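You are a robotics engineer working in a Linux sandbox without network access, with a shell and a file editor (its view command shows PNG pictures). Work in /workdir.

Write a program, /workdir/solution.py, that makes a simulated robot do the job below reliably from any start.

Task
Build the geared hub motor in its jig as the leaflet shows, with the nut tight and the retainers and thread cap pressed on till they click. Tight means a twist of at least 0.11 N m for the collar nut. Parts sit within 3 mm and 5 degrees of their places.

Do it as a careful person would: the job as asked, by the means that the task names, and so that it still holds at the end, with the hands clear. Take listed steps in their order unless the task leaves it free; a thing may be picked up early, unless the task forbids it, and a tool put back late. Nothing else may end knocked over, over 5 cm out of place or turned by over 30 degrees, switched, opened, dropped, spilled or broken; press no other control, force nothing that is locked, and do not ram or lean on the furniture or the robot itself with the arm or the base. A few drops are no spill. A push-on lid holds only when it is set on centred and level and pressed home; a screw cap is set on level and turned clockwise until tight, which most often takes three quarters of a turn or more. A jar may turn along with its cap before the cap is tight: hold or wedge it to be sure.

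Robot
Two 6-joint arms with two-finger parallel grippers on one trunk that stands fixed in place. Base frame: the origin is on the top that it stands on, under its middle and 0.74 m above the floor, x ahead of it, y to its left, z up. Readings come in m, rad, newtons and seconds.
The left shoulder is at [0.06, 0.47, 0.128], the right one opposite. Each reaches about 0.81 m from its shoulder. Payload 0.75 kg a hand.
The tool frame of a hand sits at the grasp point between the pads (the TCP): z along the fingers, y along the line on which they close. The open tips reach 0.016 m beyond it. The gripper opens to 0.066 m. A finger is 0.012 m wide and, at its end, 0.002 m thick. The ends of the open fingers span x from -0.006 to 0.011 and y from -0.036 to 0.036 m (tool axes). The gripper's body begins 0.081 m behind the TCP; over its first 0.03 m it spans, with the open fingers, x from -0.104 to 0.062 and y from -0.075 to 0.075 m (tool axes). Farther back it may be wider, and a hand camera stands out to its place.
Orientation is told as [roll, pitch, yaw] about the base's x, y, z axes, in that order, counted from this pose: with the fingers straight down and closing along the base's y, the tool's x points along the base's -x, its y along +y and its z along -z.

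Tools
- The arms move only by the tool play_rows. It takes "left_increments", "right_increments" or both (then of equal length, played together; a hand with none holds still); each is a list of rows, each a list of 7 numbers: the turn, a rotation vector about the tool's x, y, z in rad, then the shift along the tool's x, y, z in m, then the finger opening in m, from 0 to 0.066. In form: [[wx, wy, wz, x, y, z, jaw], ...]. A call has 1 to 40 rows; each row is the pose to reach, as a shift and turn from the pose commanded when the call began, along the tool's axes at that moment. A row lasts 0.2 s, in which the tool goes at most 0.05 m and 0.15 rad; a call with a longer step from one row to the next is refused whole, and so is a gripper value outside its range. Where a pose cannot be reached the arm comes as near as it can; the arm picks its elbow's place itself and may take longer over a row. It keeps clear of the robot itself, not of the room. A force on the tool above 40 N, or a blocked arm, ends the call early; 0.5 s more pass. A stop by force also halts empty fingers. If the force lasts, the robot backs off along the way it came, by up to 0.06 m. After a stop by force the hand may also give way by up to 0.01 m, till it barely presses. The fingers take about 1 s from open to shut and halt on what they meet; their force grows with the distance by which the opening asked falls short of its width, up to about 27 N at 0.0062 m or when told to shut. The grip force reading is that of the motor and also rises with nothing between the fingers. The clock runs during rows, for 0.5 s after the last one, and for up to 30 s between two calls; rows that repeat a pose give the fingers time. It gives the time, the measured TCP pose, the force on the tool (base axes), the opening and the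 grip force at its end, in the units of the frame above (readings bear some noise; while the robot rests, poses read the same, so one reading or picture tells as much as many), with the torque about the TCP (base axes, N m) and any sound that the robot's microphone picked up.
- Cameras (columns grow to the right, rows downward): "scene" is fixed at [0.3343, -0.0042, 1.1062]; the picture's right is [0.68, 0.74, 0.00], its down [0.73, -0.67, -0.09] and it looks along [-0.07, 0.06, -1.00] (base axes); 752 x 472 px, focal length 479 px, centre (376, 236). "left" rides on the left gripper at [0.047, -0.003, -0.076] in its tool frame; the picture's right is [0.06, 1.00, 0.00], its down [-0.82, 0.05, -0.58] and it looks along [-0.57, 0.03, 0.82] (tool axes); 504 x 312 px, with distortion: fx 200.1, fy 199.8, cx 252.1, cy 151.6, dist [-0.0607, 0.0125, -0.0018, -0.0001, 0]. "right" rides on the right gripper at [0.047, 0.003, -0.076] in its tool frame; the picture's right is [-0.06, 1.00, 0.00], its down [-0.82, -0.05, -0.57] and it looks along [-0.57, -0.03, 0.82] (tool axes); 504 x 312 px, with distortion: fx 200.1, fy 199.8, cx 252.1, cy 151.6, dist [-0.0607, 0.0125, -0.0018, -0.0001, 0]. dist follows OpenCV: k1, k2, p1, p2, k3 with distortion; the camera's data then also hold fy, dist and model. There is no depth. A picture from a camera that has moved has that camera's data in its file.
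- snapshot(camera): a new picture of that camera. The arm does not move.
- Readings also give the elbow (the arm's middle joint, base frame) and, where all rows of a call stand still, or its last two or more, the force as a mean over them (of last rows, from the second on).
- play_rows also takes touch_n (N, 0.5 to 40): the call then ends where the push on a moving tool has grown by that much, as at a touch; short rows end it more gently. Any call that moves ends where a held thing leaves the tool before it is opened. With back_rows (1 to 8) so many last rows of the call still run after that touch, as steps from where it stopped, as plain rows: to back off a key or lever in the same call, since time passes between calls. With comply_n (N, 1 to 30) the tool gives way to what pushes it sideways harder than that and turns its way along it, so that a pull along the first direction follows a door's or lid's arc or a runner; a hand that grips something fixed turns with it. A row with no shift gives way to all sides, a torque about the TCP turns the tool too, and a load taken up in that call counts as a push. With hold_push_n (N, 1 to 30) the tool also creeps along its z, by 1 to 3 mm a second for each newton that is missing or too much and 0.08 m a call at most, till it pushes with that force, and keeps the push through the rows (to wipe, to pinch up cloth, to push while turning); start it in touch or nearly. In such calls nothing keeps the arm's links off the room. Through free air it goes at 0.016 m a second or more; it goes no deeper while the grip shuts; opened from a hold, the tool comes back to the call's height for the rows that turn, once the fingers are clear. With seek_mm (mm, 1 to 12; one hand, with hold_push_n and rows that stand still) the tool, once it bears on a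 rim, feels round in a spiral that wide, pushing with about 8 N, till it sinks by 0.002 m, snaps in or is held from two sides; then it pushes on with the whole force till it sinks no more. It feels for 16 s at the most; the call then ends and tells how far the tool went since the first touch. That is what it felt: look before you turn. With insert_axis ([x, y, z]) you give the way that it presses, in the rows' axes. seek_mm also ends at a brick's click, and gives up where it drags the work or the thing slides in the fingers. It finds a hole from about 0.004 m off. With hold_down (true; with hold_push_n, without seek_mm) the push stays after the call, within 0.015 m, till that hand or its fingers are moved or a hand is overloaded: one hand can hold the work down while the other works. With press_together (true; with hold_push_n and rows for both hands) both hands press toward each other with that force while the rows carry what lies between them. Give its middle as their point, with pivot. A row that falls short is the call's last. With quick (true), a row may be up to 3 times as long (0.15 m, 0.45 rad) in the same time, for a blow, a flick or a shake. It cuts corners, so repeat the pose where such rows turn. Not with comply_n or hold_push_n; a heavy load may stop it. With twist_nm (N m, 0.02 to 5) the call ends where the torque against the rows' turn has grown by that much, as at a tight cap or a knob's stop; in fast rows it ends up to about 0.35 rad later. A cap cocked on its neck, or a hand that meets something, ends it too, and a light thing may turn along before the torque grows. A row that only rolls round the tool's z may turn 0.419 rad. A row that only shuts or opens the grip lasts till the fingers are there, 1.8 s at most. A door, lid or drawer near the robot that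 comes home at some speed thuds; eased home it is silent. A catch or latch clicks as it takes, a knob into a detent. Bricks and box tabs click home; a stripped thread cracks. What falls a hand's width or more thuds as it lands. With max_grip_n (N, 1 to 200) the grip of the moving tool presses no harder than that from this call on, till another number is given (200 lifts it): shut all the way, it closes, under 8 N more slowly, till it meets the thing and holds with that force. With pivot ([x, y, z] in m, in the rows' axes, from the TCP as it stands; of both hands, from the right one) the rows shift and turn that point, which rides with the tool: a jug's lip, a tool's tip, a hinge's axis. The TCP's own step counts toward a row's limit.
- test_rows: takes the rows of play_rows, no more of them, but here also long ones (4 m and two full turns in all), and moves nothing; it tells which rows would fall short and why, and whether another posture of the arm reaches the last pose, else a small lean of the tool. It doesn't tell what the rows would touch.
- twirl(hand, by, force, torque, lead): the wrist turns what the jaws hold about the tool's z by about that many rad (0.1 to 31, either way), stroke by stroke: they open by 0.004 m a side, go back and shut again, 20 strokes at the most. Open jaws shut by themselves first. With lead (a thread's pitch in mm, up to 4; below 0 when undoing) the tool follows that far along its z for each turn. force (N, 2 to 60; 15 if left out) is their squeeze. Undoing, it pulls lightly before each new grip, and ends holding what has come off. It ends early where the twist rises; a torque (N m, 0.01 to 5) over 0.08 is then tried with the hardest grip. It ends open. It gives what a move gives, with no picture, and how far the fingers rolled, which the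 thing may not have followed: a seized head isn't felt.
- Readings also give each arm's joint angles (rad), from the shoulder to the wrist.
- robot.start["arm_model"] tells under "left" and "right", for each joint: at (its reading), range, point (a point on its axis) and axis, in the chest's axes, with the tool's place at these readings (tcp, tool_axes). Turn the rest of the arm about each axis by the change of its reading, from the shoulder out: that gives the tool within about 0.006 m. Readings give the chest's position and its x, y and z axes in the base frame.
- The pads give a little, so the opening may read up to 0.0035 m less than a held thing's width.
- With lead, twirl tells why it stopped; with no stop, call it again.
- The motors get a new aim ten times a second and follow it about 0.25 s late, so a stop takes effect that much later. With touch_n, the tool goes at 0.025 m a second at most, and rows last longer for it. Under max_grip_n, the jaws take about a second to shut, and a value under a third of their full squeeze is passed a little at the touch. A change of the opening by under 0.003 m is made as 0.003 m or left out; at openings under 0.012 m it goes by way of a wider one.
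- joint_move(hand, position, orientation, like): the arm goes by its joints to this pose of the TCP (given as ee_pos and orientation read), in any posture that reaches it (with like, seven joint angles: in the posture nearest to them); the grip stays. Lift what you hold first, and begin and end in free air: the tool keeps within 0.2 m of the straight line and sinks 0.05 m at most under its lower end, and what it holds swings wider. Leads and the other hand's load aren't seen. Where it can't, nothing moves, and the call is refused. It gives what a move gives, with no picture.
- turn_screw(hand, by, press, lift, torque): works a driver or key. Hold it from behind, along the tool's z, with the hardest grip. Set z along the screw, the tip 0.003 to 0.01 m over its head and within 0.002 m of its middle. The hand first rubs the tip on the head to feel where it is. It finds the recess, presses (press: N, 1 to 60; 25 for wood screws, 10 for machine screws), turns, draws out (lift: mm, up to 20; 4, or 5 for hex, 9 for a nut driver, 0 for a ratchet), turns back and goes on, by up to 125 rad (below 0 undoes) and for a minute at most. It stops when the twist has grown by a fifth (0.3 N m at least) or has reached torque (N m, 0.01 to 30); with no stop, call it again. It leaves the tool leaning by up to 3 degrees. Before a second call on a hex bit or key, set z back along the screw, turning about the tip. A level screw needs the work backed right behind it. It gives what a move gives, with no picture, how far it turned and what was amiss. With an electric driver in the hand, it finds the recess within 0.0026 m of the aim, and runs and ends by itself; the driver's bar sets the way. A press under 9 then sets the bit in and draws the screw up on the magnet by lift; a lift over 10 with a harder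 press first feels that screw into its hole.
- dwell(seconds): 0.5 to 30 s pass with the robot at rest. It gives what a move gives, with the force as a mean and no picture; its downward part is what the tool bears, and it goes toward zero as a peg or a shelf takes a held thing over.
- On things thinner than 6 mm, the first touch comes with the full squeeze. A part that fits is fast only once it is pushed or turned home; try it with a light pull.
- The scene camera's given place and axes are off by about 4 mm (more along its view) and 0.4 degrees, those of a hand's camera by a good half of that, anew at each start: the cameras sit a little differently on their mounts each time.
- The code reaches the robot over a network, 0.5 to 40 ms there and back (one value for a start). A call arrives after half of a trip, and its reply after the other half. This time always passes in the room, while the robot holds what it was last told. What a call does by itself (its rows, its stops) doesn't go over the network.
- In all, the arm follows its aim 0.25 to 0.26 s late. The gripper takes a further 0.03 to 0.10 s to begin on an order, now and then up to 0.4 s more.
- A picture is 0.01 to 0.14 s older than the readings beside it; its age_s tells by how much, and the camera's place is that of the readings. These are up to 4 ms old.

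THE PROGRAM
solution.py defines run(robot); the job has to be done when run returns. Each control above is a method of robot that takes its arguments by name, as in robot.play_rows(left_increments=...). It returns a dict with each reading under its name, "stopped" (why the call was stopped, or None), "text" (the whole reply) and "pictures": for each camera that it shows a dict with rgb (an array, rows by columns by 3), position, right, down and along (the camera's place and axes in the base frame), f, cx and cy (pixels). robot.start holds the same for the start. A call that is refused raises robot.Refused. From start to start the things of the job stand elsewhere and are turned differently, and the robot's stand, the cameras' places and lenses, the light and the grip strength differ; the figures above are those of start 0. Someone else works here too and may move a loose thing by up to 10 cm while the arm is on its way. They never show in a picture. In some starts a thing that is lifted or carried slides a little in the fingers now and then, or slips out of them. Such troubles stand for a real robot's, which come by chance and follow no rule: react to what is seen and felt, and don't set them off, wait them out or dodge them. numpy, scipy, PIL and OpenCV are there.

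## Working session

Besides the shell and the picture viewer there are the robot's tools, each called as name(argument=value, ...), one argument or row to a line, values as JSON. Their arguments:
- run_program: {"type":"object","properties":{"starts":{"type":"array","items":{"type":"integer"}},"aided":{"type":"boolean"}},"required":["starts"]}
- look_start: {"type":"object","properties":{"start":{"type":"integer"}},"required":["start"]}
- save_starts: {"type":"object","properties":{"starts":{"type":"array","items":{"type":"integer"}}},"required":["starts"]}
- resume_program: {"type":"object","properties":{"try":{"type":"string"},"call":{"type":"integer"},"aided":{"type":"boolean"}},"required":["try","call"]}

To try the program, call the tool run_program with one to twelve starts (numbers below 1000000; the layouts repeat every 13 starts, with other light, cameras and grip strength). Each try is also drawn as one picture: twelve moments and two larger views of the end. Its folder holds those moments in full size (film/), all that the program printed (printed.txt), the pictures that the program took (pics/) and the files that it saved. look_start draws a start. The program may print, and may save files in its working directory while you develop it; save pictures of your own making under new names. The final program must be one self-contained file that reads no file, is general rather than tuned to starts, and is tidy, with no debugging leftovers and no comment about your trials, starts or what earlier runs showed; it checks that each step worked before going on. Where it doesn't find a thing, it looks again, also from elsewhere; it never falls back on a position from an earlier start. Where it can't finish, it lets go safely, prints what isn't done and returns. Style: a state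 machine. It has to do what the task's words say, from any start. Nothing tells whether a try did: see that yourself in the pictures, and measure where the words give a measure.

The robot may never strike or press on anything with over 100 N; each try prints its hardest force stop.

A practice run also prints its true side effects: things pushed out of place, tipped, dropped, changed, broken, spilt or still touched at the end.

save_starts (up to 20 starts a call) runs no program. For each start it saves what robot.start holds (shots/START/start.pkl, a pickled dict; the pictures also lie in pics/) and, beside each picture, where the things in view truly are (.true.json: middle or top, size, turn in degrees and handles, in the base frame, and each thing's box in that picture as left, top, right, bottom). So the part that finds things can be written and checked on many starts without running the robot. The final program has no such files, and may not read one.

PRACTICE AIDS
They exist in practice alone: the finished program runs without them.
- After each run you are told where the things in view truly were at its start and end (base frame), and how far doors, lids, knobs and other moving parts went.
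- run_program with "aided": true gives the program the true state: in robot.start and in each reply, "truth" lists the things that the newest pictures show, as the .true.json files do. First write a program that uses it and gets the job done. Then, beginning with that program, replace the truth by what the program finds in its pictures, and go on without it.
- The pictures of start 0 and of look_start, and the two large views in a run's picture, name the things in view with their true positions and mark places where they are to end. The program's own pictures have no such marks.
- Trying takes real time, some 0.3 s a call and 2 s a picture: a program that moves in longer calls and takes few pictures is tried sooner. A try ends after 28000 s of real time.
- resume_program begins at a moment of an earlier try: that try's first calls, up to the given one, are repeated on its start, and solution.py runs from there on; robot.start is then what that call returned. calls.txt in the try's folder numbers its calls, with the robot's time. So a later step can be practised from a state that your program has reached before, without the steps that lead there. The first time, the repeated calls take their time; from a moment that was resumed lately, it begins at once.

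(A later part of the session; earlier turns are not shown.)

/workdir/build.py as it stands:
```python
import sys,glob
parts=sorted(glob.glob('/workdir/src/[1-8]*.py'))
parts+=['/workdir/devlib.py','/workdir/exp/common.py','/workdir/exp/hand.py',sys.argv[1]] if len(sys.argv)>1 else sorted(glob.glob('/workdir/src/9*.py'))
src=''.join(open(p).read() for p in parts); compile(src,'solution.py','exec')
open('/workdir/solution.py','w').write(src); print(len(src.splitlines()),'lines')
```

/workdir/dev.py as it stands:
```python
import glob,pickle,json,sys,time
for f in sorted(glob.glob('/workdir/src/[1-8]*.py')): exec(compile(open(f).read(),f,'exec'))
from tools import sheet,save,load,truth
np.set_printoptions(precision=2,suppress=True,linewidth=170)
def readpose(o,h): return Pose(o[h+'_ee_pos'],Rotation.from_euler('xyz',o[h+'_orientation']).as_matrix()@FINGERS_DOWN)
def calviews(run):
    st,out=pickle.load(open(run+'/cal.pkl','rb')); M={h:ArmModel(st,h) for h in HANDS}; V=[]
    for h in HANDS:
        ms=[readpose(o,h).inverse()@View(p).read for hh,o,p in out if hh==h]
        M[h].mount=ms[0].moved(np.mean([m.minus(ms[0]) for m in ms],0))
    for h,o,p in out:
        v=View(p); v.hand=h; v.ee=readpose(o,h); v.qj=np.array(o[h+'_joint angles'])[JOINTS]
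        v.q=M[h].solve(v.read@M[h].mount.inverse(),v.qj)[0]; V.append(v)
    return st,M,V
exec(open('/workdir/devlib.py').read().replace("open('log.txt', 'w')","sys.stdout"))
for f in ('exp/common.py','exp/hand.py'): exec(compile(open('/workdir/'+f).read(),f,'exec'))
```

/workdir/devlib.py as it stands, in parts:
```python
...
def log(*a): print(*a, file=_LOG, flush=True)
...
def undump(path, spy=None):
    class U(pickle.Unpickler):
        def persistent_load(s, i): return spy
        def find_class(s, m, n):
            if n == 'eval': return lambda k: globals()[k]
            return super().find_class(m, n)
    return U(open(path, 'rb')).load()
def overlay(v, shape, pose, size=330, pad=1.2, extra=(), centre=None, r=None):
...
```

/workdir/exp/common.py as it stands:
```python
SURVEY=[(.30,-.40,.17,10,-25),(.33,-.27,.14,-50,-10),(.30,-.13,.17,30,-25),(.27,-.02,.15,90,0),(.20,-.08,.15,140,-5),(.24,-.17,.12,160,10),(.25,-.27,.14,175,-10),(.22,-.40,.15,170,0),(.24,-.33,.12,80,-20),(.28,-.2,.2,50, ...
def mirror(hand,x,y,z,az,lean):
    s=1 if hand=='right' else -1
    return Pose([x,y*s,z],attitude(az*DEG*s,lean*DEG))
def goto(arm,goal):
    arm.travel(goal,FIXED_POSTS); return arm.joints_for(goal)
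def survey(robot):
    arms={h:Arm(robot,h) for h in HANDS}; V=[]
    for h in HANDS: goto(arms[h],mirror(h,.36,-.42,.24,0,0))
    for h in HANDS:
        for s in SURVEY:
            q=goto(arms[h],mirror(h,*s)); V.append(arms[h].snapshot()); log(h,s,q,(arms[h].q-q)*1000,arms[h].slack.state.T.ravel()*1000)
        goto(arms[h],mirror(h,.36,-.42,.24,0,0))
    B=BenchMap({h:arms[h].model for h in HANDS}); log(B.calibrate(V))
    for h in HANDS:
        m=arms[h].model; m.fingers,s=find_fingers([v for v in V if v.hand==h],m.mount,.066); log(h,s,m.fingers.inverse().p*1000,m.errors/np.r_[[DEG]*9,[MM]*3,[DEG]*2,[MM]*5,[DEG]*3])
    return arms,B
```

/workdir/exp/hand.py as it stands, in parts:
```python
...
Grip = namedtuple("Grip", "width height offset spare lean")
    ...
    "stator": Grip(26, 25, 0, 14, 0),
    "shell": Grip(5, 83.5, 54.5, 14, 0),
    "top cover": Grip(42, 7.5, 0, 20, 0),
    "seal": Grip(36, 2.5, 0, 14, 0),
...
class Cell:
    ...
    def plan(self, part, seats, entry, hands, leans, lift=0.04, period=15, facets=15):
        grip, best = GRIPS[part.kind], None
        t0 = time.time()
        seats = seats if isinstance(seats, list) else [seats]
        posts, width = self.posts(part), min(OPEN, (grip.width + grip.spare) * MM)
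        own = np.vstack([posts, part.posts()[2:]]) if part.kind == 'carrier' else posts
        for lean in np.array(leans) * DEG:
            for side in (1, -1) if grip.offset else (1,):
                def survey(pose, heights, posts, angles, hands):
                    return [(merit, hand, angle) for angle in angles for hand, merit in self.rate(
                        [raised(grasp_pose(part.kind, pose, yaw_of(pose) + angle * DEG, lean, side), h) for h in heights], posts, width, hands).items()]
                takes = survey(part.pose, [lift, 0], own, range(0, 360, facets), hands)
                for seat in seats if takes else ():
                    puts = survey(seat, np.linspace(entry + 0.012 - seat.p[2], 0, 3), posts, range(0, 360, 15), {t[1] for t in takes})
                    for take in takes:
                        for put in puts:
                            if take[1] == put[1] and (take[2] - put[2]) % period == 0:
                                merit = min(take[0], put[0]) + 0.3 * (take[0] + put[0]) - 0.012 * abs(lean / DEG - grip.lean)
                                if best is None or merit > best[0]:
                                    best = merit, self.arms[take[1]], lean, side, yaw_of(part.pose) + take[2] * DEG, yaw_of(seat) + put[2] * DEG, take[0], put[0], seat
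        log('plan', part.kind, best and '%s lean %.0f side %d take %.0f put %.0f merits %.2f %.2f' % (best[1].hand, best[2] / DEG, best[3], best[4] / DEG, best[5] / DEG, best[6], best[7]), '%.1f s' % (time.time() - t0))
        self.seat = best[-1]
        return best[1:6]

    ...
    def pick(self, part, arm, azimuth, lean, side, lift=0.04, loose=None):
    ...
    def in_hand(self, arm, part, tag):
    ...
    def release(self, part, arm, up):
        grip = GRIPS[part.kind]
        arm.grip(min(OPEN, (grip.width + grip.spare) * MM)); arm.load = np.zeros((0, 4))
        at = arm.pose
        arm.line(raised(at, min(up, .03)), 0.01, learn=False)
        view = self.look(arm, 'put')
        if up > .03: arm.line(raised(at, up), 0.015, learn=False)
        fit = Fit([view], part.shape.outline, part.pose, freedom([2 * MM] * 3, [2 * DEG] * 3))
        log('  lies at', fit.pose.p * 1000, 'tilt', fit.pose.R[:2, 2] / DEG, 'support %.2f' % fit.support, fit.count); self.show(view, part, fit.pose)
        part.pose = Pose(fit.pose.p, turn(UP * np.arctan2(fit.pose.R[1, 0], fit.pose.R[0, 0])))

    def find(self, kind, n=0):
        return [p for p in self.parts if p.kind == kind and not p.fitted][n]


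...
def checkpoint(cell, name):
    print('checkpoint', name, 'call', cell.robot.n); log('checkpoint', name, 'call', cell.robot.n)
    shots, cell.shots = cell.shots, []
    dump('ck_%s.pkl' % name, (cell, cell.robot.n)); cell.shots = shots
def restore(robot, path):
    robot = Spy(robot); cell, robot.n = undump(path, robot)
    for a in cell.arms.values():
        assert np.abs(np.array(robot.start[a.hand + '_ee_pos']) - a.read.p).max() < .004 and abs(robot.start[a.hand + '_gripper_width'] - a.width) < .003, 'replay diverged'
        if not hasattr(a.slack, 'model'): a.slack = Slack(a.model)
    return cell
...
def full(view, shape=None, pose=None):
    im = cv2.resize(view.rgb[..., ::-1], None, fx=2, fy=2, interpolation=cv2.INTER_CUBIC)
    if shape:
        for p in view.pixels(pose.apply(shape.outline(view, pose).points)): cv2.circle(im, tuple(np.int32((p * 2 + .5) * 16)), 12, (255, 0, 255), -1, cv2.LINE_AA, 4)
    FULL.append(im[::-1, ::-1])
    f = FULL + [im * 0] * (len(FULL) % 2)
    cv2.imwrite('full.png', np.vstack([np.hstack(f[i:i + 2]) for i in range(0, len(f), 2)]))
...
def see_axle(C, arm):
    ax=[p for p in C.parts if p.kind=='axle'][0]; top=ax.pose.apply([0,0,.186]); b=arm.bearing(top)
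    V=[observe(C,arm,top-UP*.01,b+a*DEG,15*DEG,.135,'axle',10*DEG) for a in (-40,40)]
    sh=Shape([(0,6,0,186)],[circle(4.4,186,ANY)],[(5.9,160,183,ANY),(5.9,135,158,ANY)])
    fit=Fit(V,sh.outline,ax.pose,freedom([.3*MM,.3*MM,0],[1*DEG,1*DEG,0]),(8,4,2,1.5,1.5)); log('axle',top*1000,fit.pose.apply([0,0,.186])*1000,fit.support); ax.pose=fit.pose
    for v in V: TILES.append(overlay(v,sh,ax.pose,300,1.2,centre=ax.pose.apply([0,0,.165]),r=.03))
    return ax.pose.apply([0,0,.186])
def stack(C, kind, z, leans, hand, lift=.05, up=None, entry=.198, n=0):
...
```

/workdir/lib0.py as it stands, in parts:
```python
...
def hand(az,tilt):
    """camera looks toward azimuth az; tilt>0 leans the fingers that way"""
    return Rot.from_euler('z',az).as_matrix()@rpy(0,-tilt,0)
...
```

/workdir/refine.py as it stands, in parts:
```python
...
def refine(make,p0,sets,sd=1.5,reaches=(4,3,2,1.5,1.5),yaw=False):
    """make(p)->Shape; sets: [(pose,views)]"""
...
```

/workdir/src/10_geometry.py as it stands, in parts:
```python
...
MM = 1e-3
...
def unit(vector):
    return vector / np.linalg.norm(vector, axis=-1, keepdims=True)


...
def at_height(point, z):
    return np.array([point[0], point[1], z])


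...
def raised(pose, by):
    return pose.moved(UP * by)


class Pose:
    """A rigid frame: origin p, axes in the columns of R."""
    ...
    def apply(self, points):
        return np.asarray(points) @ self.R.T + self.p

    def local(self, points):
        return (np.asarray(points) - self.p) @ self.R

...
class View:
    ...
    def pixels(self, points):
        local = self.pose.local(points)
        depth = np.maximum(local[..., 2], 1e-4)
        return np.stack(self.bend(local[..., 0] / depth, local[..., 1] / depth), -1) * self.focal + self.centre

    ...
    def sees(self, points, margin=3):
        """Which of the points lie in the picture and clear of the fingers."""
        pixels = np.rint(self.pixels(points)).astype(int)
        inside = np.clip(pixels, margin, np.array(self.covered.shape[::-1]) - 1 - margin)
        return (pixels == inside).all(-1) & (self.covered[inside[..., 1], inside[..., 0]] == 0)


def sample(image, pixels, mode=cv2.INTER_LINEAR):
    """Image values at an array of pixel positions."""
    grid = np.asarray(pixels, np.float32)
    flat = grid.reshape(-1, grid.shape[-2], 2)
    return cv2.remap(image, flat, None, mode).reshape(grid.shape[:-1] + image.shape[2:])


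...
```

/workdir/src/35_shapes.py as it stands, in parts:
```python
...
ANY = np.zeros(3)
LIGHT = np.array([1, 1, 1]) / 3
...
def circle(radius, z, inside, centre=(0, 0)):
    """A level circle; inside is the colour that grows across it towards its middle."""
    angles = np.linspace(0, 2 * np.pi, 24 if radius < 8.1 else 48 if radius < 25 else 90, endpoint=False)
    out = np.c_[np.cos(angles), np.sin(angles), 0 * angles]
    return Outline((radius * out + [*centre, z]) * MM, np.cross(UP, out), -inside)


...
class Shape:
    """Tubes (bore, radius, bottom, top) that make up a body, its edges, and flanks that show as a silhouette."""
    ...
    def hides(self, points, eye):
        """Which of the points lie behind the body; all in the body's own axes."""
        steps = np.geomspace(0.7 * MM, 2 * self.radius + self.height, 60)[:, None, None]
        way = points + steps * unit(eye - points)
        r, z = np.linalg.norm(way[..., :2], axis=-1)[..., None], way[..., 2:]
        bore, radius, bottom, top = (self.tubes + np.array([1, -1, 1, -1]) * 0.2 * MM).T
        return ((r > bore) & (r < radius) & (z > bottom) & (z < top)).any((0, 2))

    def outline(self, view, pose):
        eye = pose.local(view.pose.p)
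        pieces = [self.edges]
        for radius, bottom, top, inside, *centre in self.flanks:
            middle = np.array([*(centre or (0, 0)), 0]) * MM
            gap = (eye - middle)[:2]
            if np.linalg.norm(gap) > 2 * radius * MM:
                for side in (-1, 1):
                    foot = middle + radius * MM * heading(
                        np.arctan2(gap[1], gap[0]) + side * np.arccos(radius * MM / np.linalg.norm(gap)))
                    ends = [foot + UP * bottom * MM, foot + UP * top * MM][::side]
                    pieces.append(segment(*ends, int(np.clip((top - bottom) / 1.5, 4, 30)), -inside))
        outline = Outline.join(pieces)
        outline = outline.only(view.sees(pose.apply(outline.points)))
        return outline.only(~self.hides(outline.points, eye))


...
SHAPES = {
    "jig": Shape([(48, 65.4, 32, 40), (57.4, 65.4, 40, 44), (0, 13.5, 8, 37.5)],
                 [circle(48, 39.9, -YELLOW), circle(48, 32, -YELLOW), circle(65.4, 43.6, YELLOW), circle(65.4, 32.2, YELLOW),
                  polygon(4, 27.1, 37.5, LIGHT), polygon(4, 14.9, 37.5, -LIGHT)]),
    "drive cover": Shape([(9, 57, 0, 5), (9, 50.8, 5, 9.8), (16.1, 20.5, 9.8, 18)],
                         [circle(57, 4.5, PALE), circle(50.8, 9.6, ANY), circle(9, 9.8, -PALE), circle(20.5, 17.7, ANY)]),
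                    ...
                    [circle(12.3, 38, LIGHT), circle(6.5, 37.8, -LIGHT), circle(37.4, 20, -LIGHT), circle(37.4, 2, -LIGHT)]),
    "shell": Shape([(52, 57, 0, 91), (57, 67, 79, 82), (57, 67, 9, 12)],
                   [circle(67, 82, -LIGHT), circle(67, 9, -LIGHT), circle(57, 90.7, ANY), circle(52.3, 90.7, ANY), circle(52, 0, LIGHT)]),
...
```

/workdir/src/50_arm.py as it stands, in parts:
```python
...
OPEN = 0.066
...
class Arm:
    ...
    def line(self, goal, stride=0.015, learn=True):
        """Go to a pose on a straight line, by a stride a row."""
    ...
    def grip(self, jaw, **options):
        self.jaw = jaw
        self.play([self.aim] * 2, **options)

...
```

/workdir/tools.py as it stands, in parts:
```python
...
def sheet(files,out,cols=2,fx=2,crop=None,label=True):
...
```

View /workdir/v/a.png

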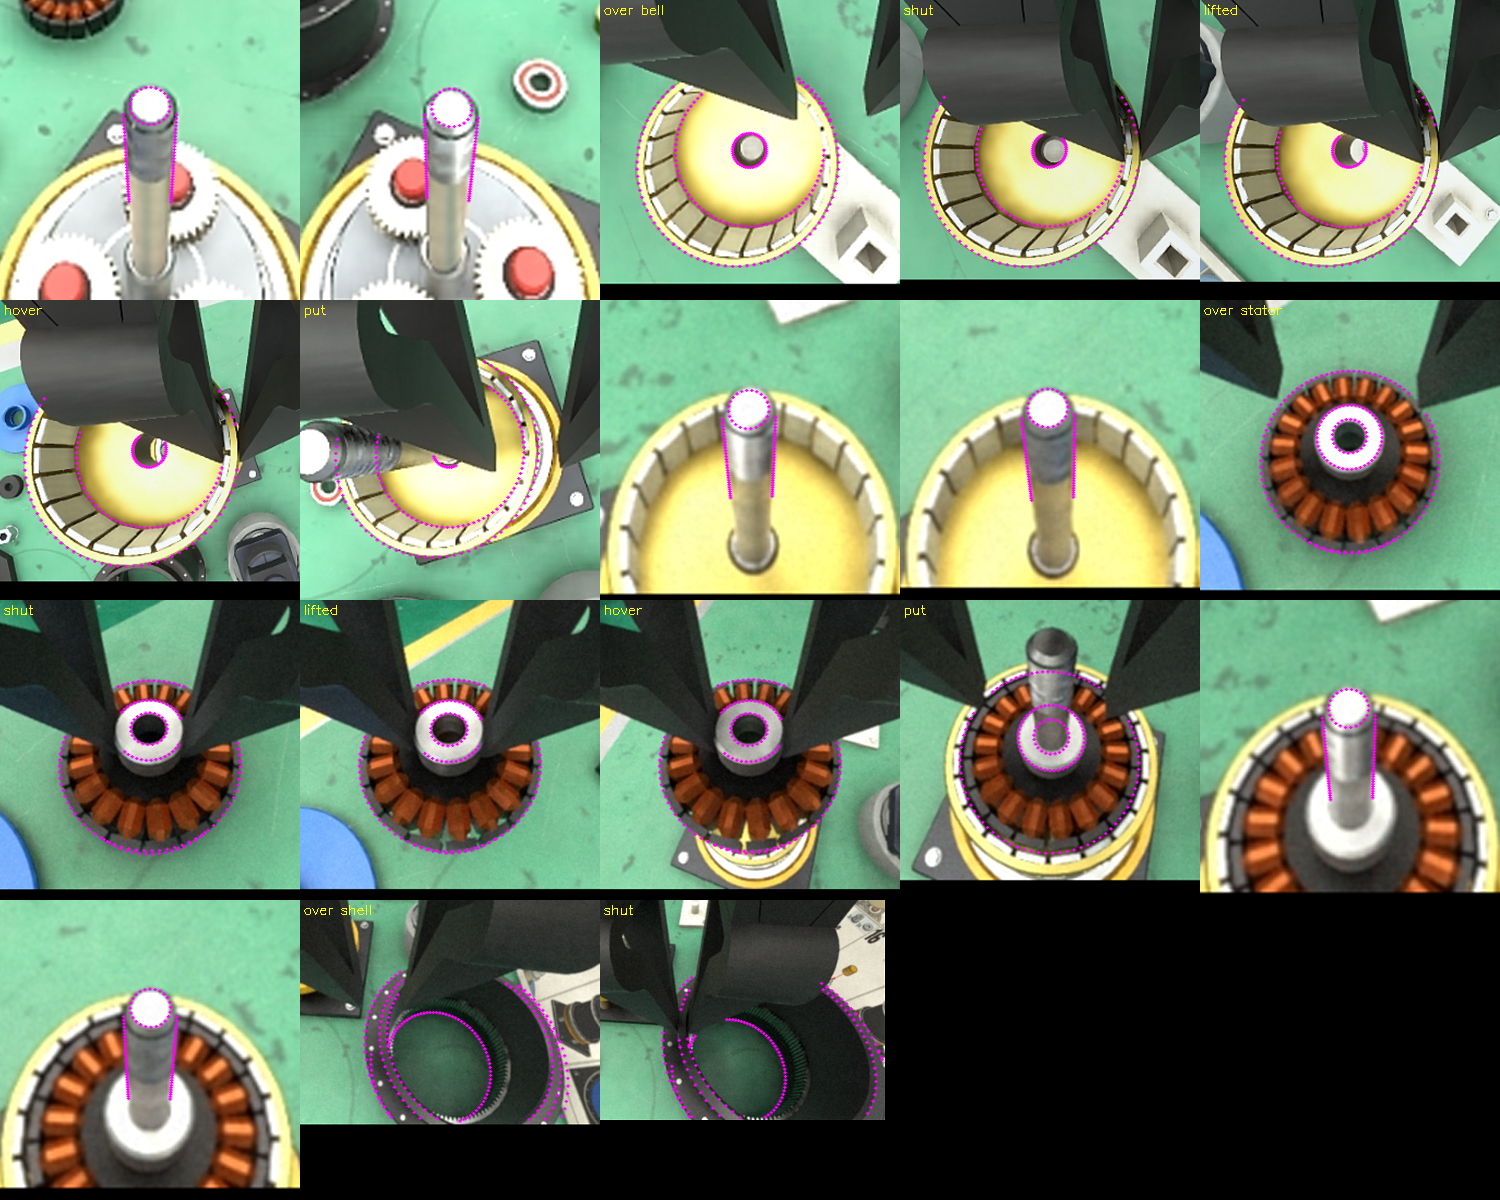

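View /workdir/v/b.png

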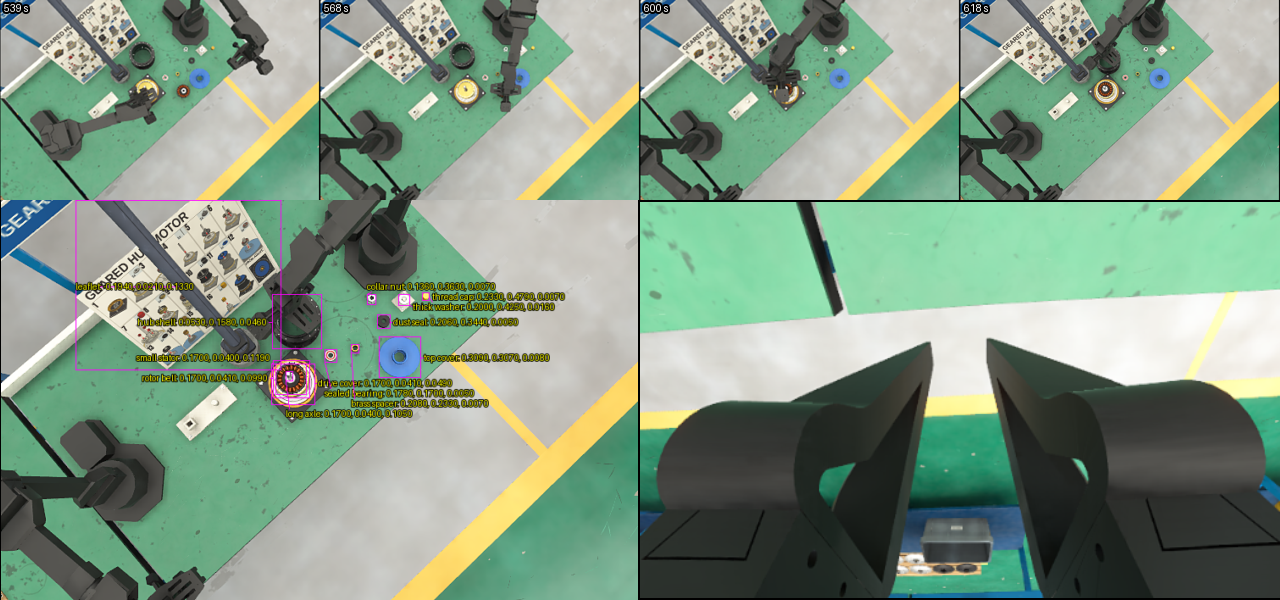

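```bash
cd /workdir
cat > t12.py <<'E'
from dev import *
S=undump('runs/025_start0/shots.pkl'); 
C,n=undump('runs/025_start0/ck_stator.pkl')
pose=[s for s in S if s[1]=='shell'][0][2]
ims=[]
def crop(v,r=.085,size=500,gamma=.55):
    c=pose.apply([0,0,.05]); u=v.pixels(c); R=r*200/v.pose.local(c)[2]
    g=np.stack(np.meshgrid(np.linspace(R,-R,size),np.linspace(R,-R,size)),-1)+u
    return (255*(sample(v.rgb,g,cv2.INTER_CUBIC)[...,::-1]/255.)**gamma).astype(np.uint8)
for v,k,p in S:
    if k=='shell': ims.append(crop(v))
c=pose.apply([0,0,.05])
V=sorted([v for v in C.bench.views if v.sees(c[None])[0]],key=lambda v:np.linalg.norm(v.pose.p-c))
ims+=[crop(v) for v in V[:4]]
sheet(ims,'v/a.png',3,1)
E
python t12.py
```

```text
(no output)
```

View /workdir/v/a.png

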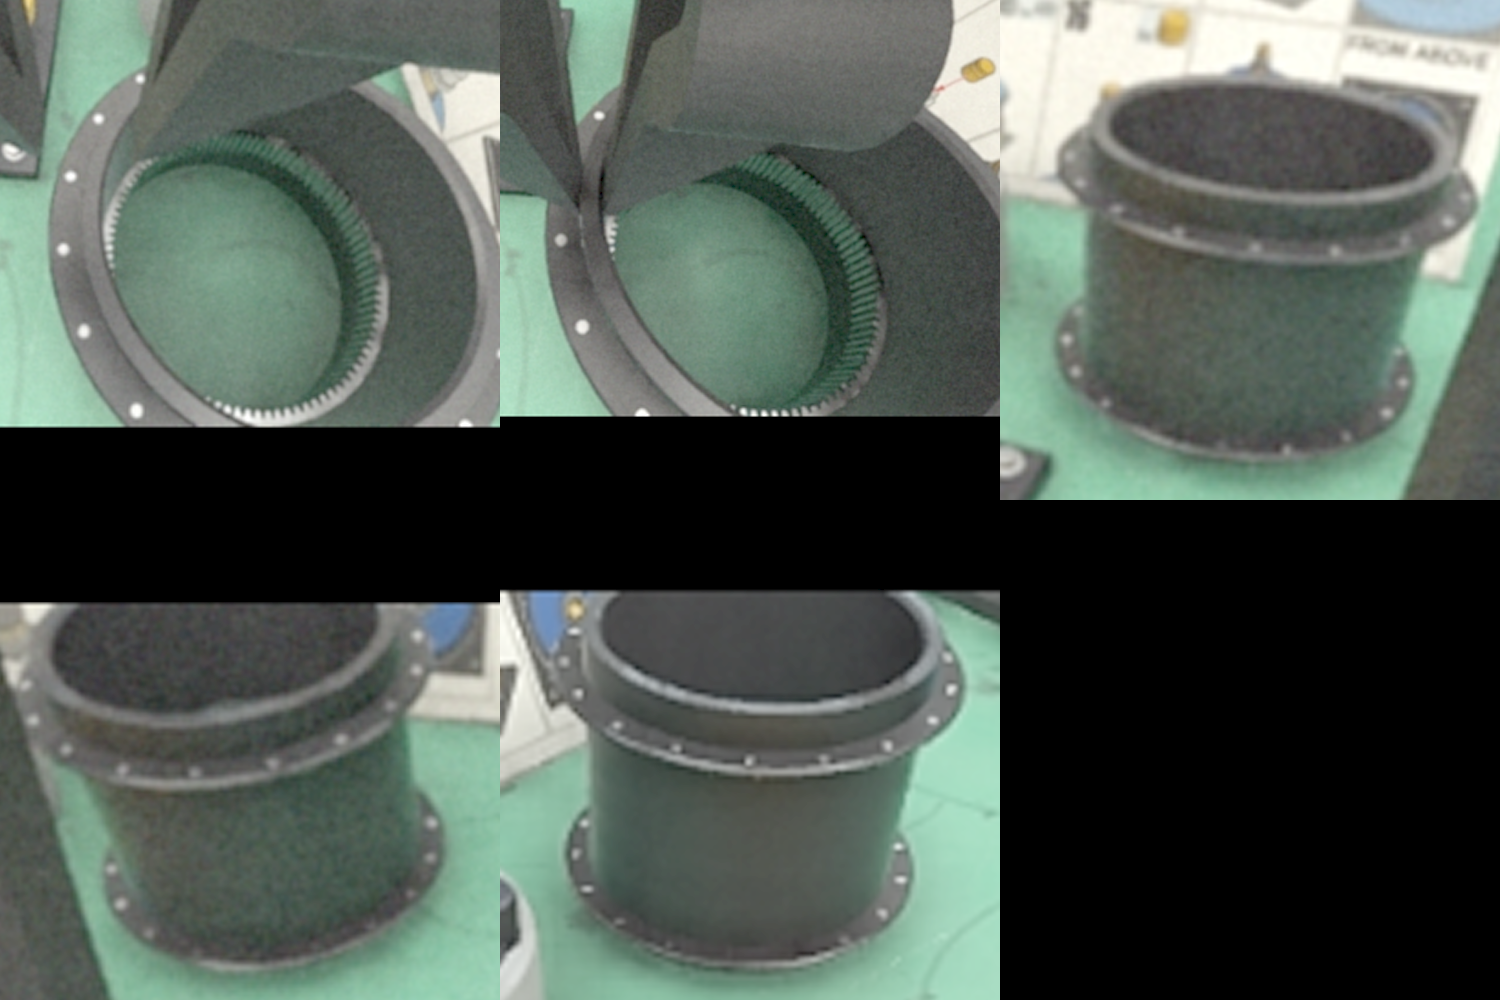

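```bash
cd /workdir && cat > t12.py <<'E'
from refine import *
S=undump('runs/025_start0/shots.pkl'); 
C,n=undump('runs/025_start0/ck_stator.pkl')
pose=[s for s in S if s[1]=='shell'][0][2]
c=pose.apply([0,0,.05])
V=[v for v,k,p in S if k=='shell']+sorted([v for v in C.bench.views if v.sees(c[None])[0]],key=lambda v:np.linalg.norm(v.pose.p-c))[:3]
def make(p): return Shape([(52,57,0,91),(57,67,77,80),(57,67,3,6),(48,52,28,42)],[circle(p[0],p[1],-LIGHT),circle(p[2],p[3],-LIGHT),circle(p[4],p[5],LIGHT),circle(p[6],p[7],-LIGHT),circle(p[8],p[9],LIGHT),circle(p[10],p[11],ANY),circle(p[12],p[13],-LIGHT)])
for p0 in ([67,79,67,3,57,91,52,91,52,0,48,28,52,42],):
    p,poses,s=refine(make,p0,[(pose,V)],sd=2,reaches=(5,4,3,2,1.5,1.5,1.5)); print(p.reshape(-1,2),poses[0].p,s)
ims=[]
for v in V:
    v=copy.copy(v); v.rgb=(255*(v.rgb/255.)**.55).astype(np.uint8); ims.append(overlay(v,make(p),poses[0],500,1.1))
sheet(ims,'v/a.png',3,1)
E
python t12.py
```

```text
[[66.68 79.97]
 [66.94  0.95]
 [56.77 90.86]
 [52.31 91.79]
 [51.03  2.37]
 [48.39 26.35]
 [51.69 41.12]] [0.01 0.15 0.  ] 0.45069810089939955
```

View /workdir/v/a.png

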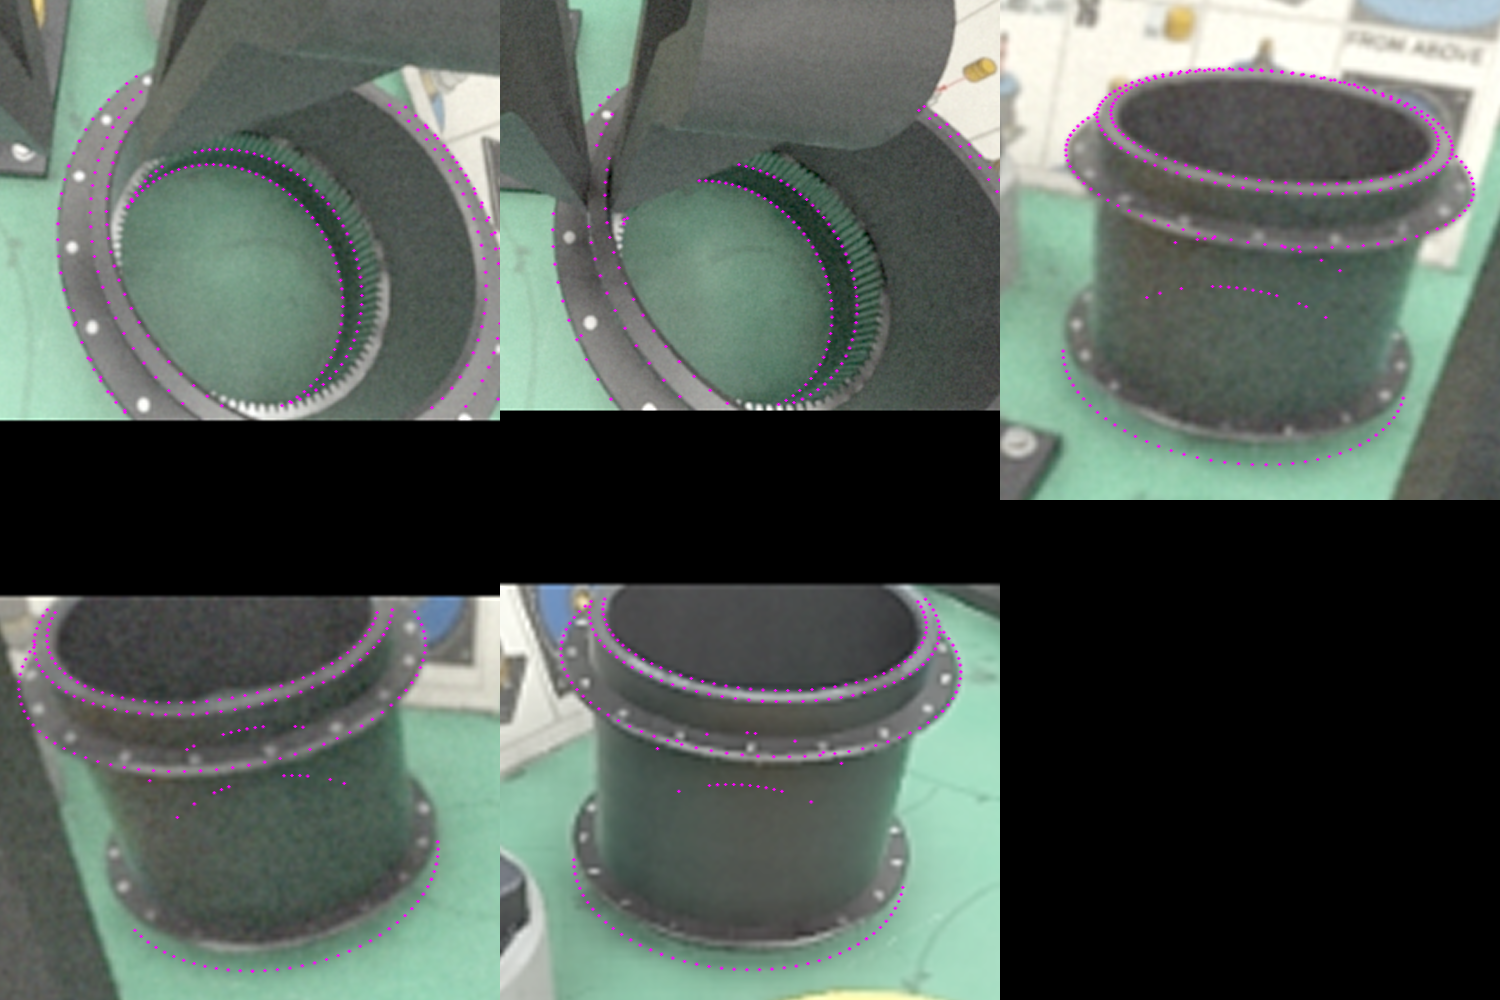

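```bash
cd /workdir && python - <<'E'
s=open('src/35_shapes.py').read()
a=s.index('        steps = np.geomspace(0.7'); b=s.index('    def outline(self')
s=s[:a]+'''        bore, radius, bottom, top = (self.tubes + np.array([1, -1, 1, -1]) * 0.2 * MM).T[..., None]
        way = unit(eye - points) + 1e-9
        first, last = np.maximum(np.sort([(z - points[:, 2]) / way[:, 2] for z in (bottom, top)], 0), 0.7 * MM)
        nearest = np.clip(-(points * way)[:, :2].sum(1) / (way[:, :2] ** 2).sum(1), first, last)
        r = np.linalg.norm(points[:, :2] + np.array([nearest, first, last])[..., None] * way[:, :2], axis=-1)
        return ((last > first) & (r[0] < radius) & (r.max(0) > bore)).any(0)

'''+s[b:]
a=s.index('    "shell": Shape'); b=s.index('    "top cover"')
s=s[:a]+'''    "shell": Shape([(52, 57, 0, 91), (57, 67, 79, 82), (57, 67, 9, 12), (48.5, 52, 27, 42)],
                   [circle(66.7, 80, -LIGHT), circle(66.7, 10, -LIGHT), circle(56.8, 90.8, LIGHT), circle(52.2, 91, -LIGHT),
                    circle(51.5, 1.5, LIGHT), circle(48.4, 26.5, -LIGHT)]),
'''+s[b:]
open('src/35_shapes.py','w').write(s)
s=open('exp/hand.py').read()
s=s.replace('"shell": Grip(5, 83.5, 54.5, 14, 0)','"shell": Grip(15, 74, 59.5, 10, 0)')
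open('exp/hand.py','w').write(s)
E
cat > exp/e15.py <<'E'
@guarded
def run(robot,box):
    C=restore(robot,'/workdir/runs/025_start0/ck_stator.pkl'); box.append(C); arm=C.arms['left']
    top=see_axle(C,arm); p=C.find('shell'); seat=Pose(at_height(top,.045))
    arm,lean,side,a1,a2=C.plan(p,seat,.198,['left'],[-30,-20,-10,0,10,20,30],lift=.03)
    checkpoint(C,'axle2')
    C.pick(p,arm,a1,lean,side,lift=.02); full(C.shots[-2][0],p.shape,C.shots[-2][2]); full(C.shots[-1][0],p.shape,C.shots[-1][2])
    log(arm.reply['text'])
    arm.line(raised(arm.pose,.02),.008); C.in_hand(arm,p,'higher'); full(C.shots[-1][0],p.shape,C.shots[-1][2])
    C.last=(lean,side,a1,a2,seat)
    checkpoint(C,'shell_held')
E
python build.py exp/e15.py
```

```text
1353 lines
```

resume_program(
  try="025_start0",
  call=416,
)

```text
start 0: the program ran to its end; ended at 599 s after 4 calls; force stops 0; side effects: none; picture: runs/026_start0/film.png
truly, at the start (base frame, m): drive cover middle [0.31, -0.119, 0.009], turned 90.0 degrees; sealed bearing middle [0.157, -0.111, 0.005], turned 121.0 degrees; long axle middle [0.065, -0.235, 0.101], turned 90.0 degrees; planet carrier middle [0.295, -0.278, 0.019], turned 61.0 degrees; planet gear middle [0.158, -0.186, 0.006], turned 77.0 degrees; planet gear middle [0.198, -0.254, 0.006], turned 71.0 degrees; planet gear middle [0.101, -0.345, 0.006], turned 58.0 degrees; rotor bell middle [0.065, -0.15, 0.034], turned 90.0 degrees; small stator middle [0.3, 0.19, 0.019], turned 85.0 degrees; hub shell middle [0.013, 0.153, 0.046], turned 70.0 degrees; top cover middle [0.309, 0.307, 0.008], turned 93.0 degrees; sealed bearing middle [0.178, 0.17, 0.005], turned 122.0 degrees; dust seal middle [0.206, 0.344, 0.005], turned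 107.0 degrees; brass spacer middle [0.208, 0.233, 0.007], turned 60.0 degrees; thick washer middle [0.2, 0.425, 0.016], turned 90.0 degrees; gear retainer middle [0.272, 0.124, 0.005], turned 80.0 degrees
truly, at the end (base frame, m): drive cover middle [0.17, 0.041, 0.049], turned 105.0 degrees; long axle middle [0.17, 0.04, 0.105], turned 89.0 degrees; rotor bell middle [0.17, 0.041, 0.099], turned 26.0 degrees; small stator middle [0.17, 0.04, 0.119], turned 55.0 degrees; hub shell middle [0.013, 0.153, 0.046], turned 70.0 degrees; top cover middle [0.309, 0.307, 0.008], turned 93.0 degrees; sealed bearing middle [0.178, 0.17, 0.005], turned 122.0 degrees; dust seal middle [0.206, 0.344, 0.005], turned 107.0 degrees; brass spacer middle [0.208, 0.233, 0.007], turned 60.0 degrees; thick washer middle [0.2, 0.425, 0.016], turned 90.0 degrees; collar nut middle [0.136, 0.363, 0.007], turned 84.0 degrees; thread cap middle [0.233, 0.479, 0.007], turned 112.0 degrees; leaflet middle [-0.194, 0.021, 0.133], turned 90.0 degrees
Traceback (most recent call last):
  File "solution.py", line 1236, in run
    try: body(robot, box)
         ~~~~^^^^^^^^^^^^
  File "solution.py", line 1347, in run
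    arm,lean,side,a1,a2=C.plan(p,seat,.198,['left'],[-30,-20,-10,0,10,20,30],lift=.03)
                        ~~~~~~^^^^^^^^^^^^^^^^^^^^^^^^^^^^^^^^^^^^^^^^^^^^^^^^^^^^^^^^
  File "solution.py", line 1130, in plan
    self.seat = best[-1]
                ~~~~^^^^
TypeError: 'NoneType' object is not subscriptable

calls 420
```

```bash
cd /workdir && cut -c1-170 runs/026_start0/log.txt | head -60
```

```text
  look axle n76 jump [-0.03 -0.11  0.05 -1.15 -0.13  0.07] left [-0.01 -0.09  0.05]
  look axle n94 jump [ 0.22  0.05 -0.08  1.01 -0.63  0.84] left [ 0.1   0.08 -0.05]
axle [170.6   41.11 197.97] [169.12  39.21 198.  ] 0.719350174305931
plan shell None 0.5 s
Traceback (most recent call last):
  File "solution.py", line 1236, in run
    try: body(robot, box)
         ~~~~^^^^^^^^^^^^
  File "solution.py", line 1347, in run
    arm,lean,side,a1,a2=C.plan(p,seat,.198,['left'],[-30,-20,-10,0,10,20,30],lift=.03)
                        ~~~~~~^^^^^^^^^^^^^^^^^^^^^^^^^^^^^^^^^^^^^^^^^^^^^^^^^^^^^^^^
  File "solution.py", line 1130, in plan
    self.seat = best[-1]
                ~~~~^^^^
TypeError: 'NoneType' object is not subscriptable
```

```bash
cd /workdir && python - <<'E'
s=open('exp/hand.py').read()
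s=s.replace('"shell": Grip(15, 74, 59.5, 10, 0)','"shell": Grip(15, 75.5, 59.5, 12, 0)')
s=s.replace("def survey(pose, heights, posts, angles, hands):","def survey(pose, heights, posts, angles, hands, width=width):")
s=s.replace("range(0, 360, 15), {t[1] for t in takes})","range(0, 360, 15), {t[1] for t in takes}, .017 if part.kind=='shell' else width)")
s=s.replace("arm.grip(min(OPEN, (grip.width + grip.spare) * MM)); arm.load","arm.grip(.0195 if part.kind=='shell' else min(OPEN, (grip.width + grip.spare) * MM)); arm.load")
open('exp/hand.py','w').write(s)
E
python build.py exp/e15.py; cat > t11.py <<'E'
from dev import *
class Fake:
    n=0
C,n=undump('runs/025_start0/ck_stator.pkl',Fake())
C.plan(C.find('shell'),Pose([.169,.039,.045]),.198,['left'],[-30,-20,-10,0,10,20,30],lift=.03)
E
python t11.py
```

```text
1353 lines
plan shell left lean 30 side 1 take 270 put 240 merits 2.29 2.30 0.6 s
```

```bash
cd /workdir && sed -i "s/\[-30,-20,-10,0,10,20,30\]/[0]/" exp/e15.py t11.py && python t11.py && python build.py exp/e15.py
```

```text
plan shell left lean 0 side 1 take 270 put 285 merits 2.50 1.44 0.1 s
1353 lines
```

resume_program(
  try="025_start0",
  call=416,
)

```text
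start 0: the program ran to its end; ended at 614 s after 18 calls; force stops 0; side effects: gm shell is still touched; picture: runs/027_start0/film.png
truly, at the start (base frame, m): drive cover middle [0.31, -0.119, 0.009], turned 90.0 degrees; sealed bearing middle [0.157, -0.111, 0.005], turned 121.0 degrees; long axle middle [0.065, -0.235, 0.101], turned 90.0 degrees; planet carrier middle [0.295, -0.278, 0.019], turned 61.0 degrees; planet gear middle [0.158, -0.186, 0.006], turned 77.0 degrees; planet gear middle [0.198, -0.254, 0.006], turned 71.0 degrees; planet gear middle [0.101, -0.345, 0.006], turned 58.0 degrees; rotor bell middle [0.065, -0.15, 0.034], turned 90.0 degrees; small stator middle [0.3, 0.19, 0.019], turned 85.0 degrees; hub shell middle [0.013, 0.153, 0.046], turned 70.0 degrees; top cover middle [0.309, 0.307, 0.008], turned 93.0 degrees; sealed bearing middle [0.178, 0.17, 0.005], turned 122.0 degrees; dust seal middle [0.206, 0.344, 0.005], turned 107.0 degrees; brass spacer middle [0.208, 0.233, 0.007], turned 60.0 degrees; thick washer middle [0.2, 0.425, 0.016], turned 90.0 degrees; gear retainer middle [0.272, 0.124, 0.005], turned 80.0 degrees
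truly, at the end (base frame, m): drive cover middle [0.17, 0.041, 0.049], turned 105.0 degrees; long axle middle [0.17, 0.04, 0.105], turned 89.0 degrees; rotor bell middle [0.17, 0.041, 0.099], turned 26.0 degrees; small stator middle [0.17, 0.04, 0.119], turned 55.0 degrees; hub shell middle [0.017, 0.156, 0.074], turned 70.0 degrees; top cover middle [0.309, 0.307, 0.008], turned 93.0 degrees; sealed bearing middle [0.178, 0.17, 0.005], turned 122.0 degrees; dust seal middle [0.206, 0.344, 0.005], turned 107.0 degrees; brass spacer middle [0.208, 0.233, 0.007], turned 60.0 degrees; thick washer middle [0.2, 0.425, 0.016], turned 90.0 degrees; collar nut middle [0.136, 0.363, 0.007], turned 84.0 degrees; thread cap middle [0.233, 0.479, 0.007], turned 112.0 degrees; leaflet middle [-0.194, 0.021, 0.133], turned 90.0 degrees
checkpoint axle2 call 420
checkpoint shell_held call 434
calls 434
```

```bash
cd /workdir && cut -c1-170 runs/027_start0/log.txt | head -60
```

```text
  look axle n78 jump [-0.01 -0.12  0.05 -1.2  -0.16  0.09] left [ 0.   -0.1   0.05]
  look axle n95 jump [ 0.23 -0.09 -0.09  0.54 -0.56  0.68] left [ 0.1  -0.   -0.06]
axle [170.6   41.11 197.97] [169.12  39.19 198.  ] 0.7267891635339727
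plan shell left lean 0 side 1 take 270 put 285 merits 2.50 1.44 0.1 s
checkpoint axle2 call 420
  look over shell n0 jump [0. 0. 0. 0. 0. 0.] left [0. 0. 0.]
  fit [-0.75 -1.68  0.    0.    0.    0.  ] support 0.31 168
  at above miss [ 0.07 -1.23  2.29] deg [-0.32  0.04 -0.07] call 424 F [ 0.  -0.3 -3.5]
  at above miss [-0.11  0.19 -0.88] deg [-0.02 -0.25 -0.05] call 426 F [0.6 0.7 0.5]
  at grasp miss [-0.44 -0.17 -2.19] deg [-0.03 -0.1  -0.11] call 427 F [-0.1 -0.1  1.8]
  at grasp miss [ 0.05 -0.16 -0.86] deg [ 0.08  0.14 -0.18] call 428 F [ 0.2 -1.1 -2.8]
  at shut miss [-0.47 -0.39  0.22] deg [-0.03  0.13  0.22] call 429 F [-0.5 -1.1 -0.3]
  width 15.7 force 26.6
  look shut n9 jump [-0.12  0.07 -0.19  0.44  0.31  0.39] left [-0.05  0.03 -0.08]
  fit [ 0.47 -0.29  0.    0.    0.    0.  ] support 0.44 121
  look lifted n0 jump [0. 0. 0. 0. 0. 0.] left [0. 0. 0.]
  in hand [-1.66 -0.14 -0.15] [-0.06 -1.18 -0.11] support 0.17 118 width 16.2
time_s: 611.9
left_ee_pos: [0.0688, 0.144, 0.1099]
left_orientation: [0.009, -0.016, -1.548]
left_ft_force: [-0.1, -1.4, -8.4]
left_wrist_torque: [-0.12, -0.25, 0.0]
left_gripper_width: 0.0162
left_grasp_force: 27.0
left_joint angles: [1.548, -0.037, 0.0, 2.021, -0.009, 1.143, 0.003]
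left_elbow: [0.061, 0.4209, 0.4301]
right_ee_pos: [0.3581, -0.4174, 0.2474]
right_orientation: [0.036, -0.012, 0.007]
right_ft_force: [4.1, 1.6, 2.4]
right_wrist_torque: [-0.01, 0.1, 0.02]
right_gripper_width: 0.0218
right_grasp_force: 0.1
right_joint angles: [0.152, -0.197, 0.0, 1.724, 0.035, 1.599, 0.145]
right_elbow: [0.06, -0.4701, 0.434]
left joints allow a turn about the tool's z of: [2.967, -2.967]
chest position: [0.0001, -0.0, 0.128]
chest axes: [[1.0, 0.0, 0.0], [0.0, 1.0, 0.0], [0.0, 0.0, 1.0]]
  look higher n9 jump [-0.04 -0.01 -0.13 -0.05  0.46  0.38] left [-0.02 -0.   -0.07]
  in hand [0.1  0.56 0.38] [-0.51 -0.09  0.17] support 0.19 116 width 16.2
checkpoint shell_held call 434
```

```bash
cd /workdir && cat > t12.py <<'E'
from dev import *
S=undump('runs/027_start0/shots.pkl'); ims=[]
for v,k,p in S:
    v.rgb=(255*(v.rgb/255.)**.55).astype(np.uint8); im=cv2.resize(v.rgb[...,::-1],None,fx=1.5,fy=1.5,interpolation=cv2.INTER_CUBIC)
    for q in v.pixels(p.apply(SHAPES[k].outline(v,p).points)): cv2.circle(im,tuple(np.int32((q*1.5+.25)*16)),14,(255,0,255),-1,cv2.LINE_AA,4)
    ims.append(im[::-1,::-1])
sheet(ims,'v/a.png',2,1)
E
python t12.py
```

```text
(no output)
```

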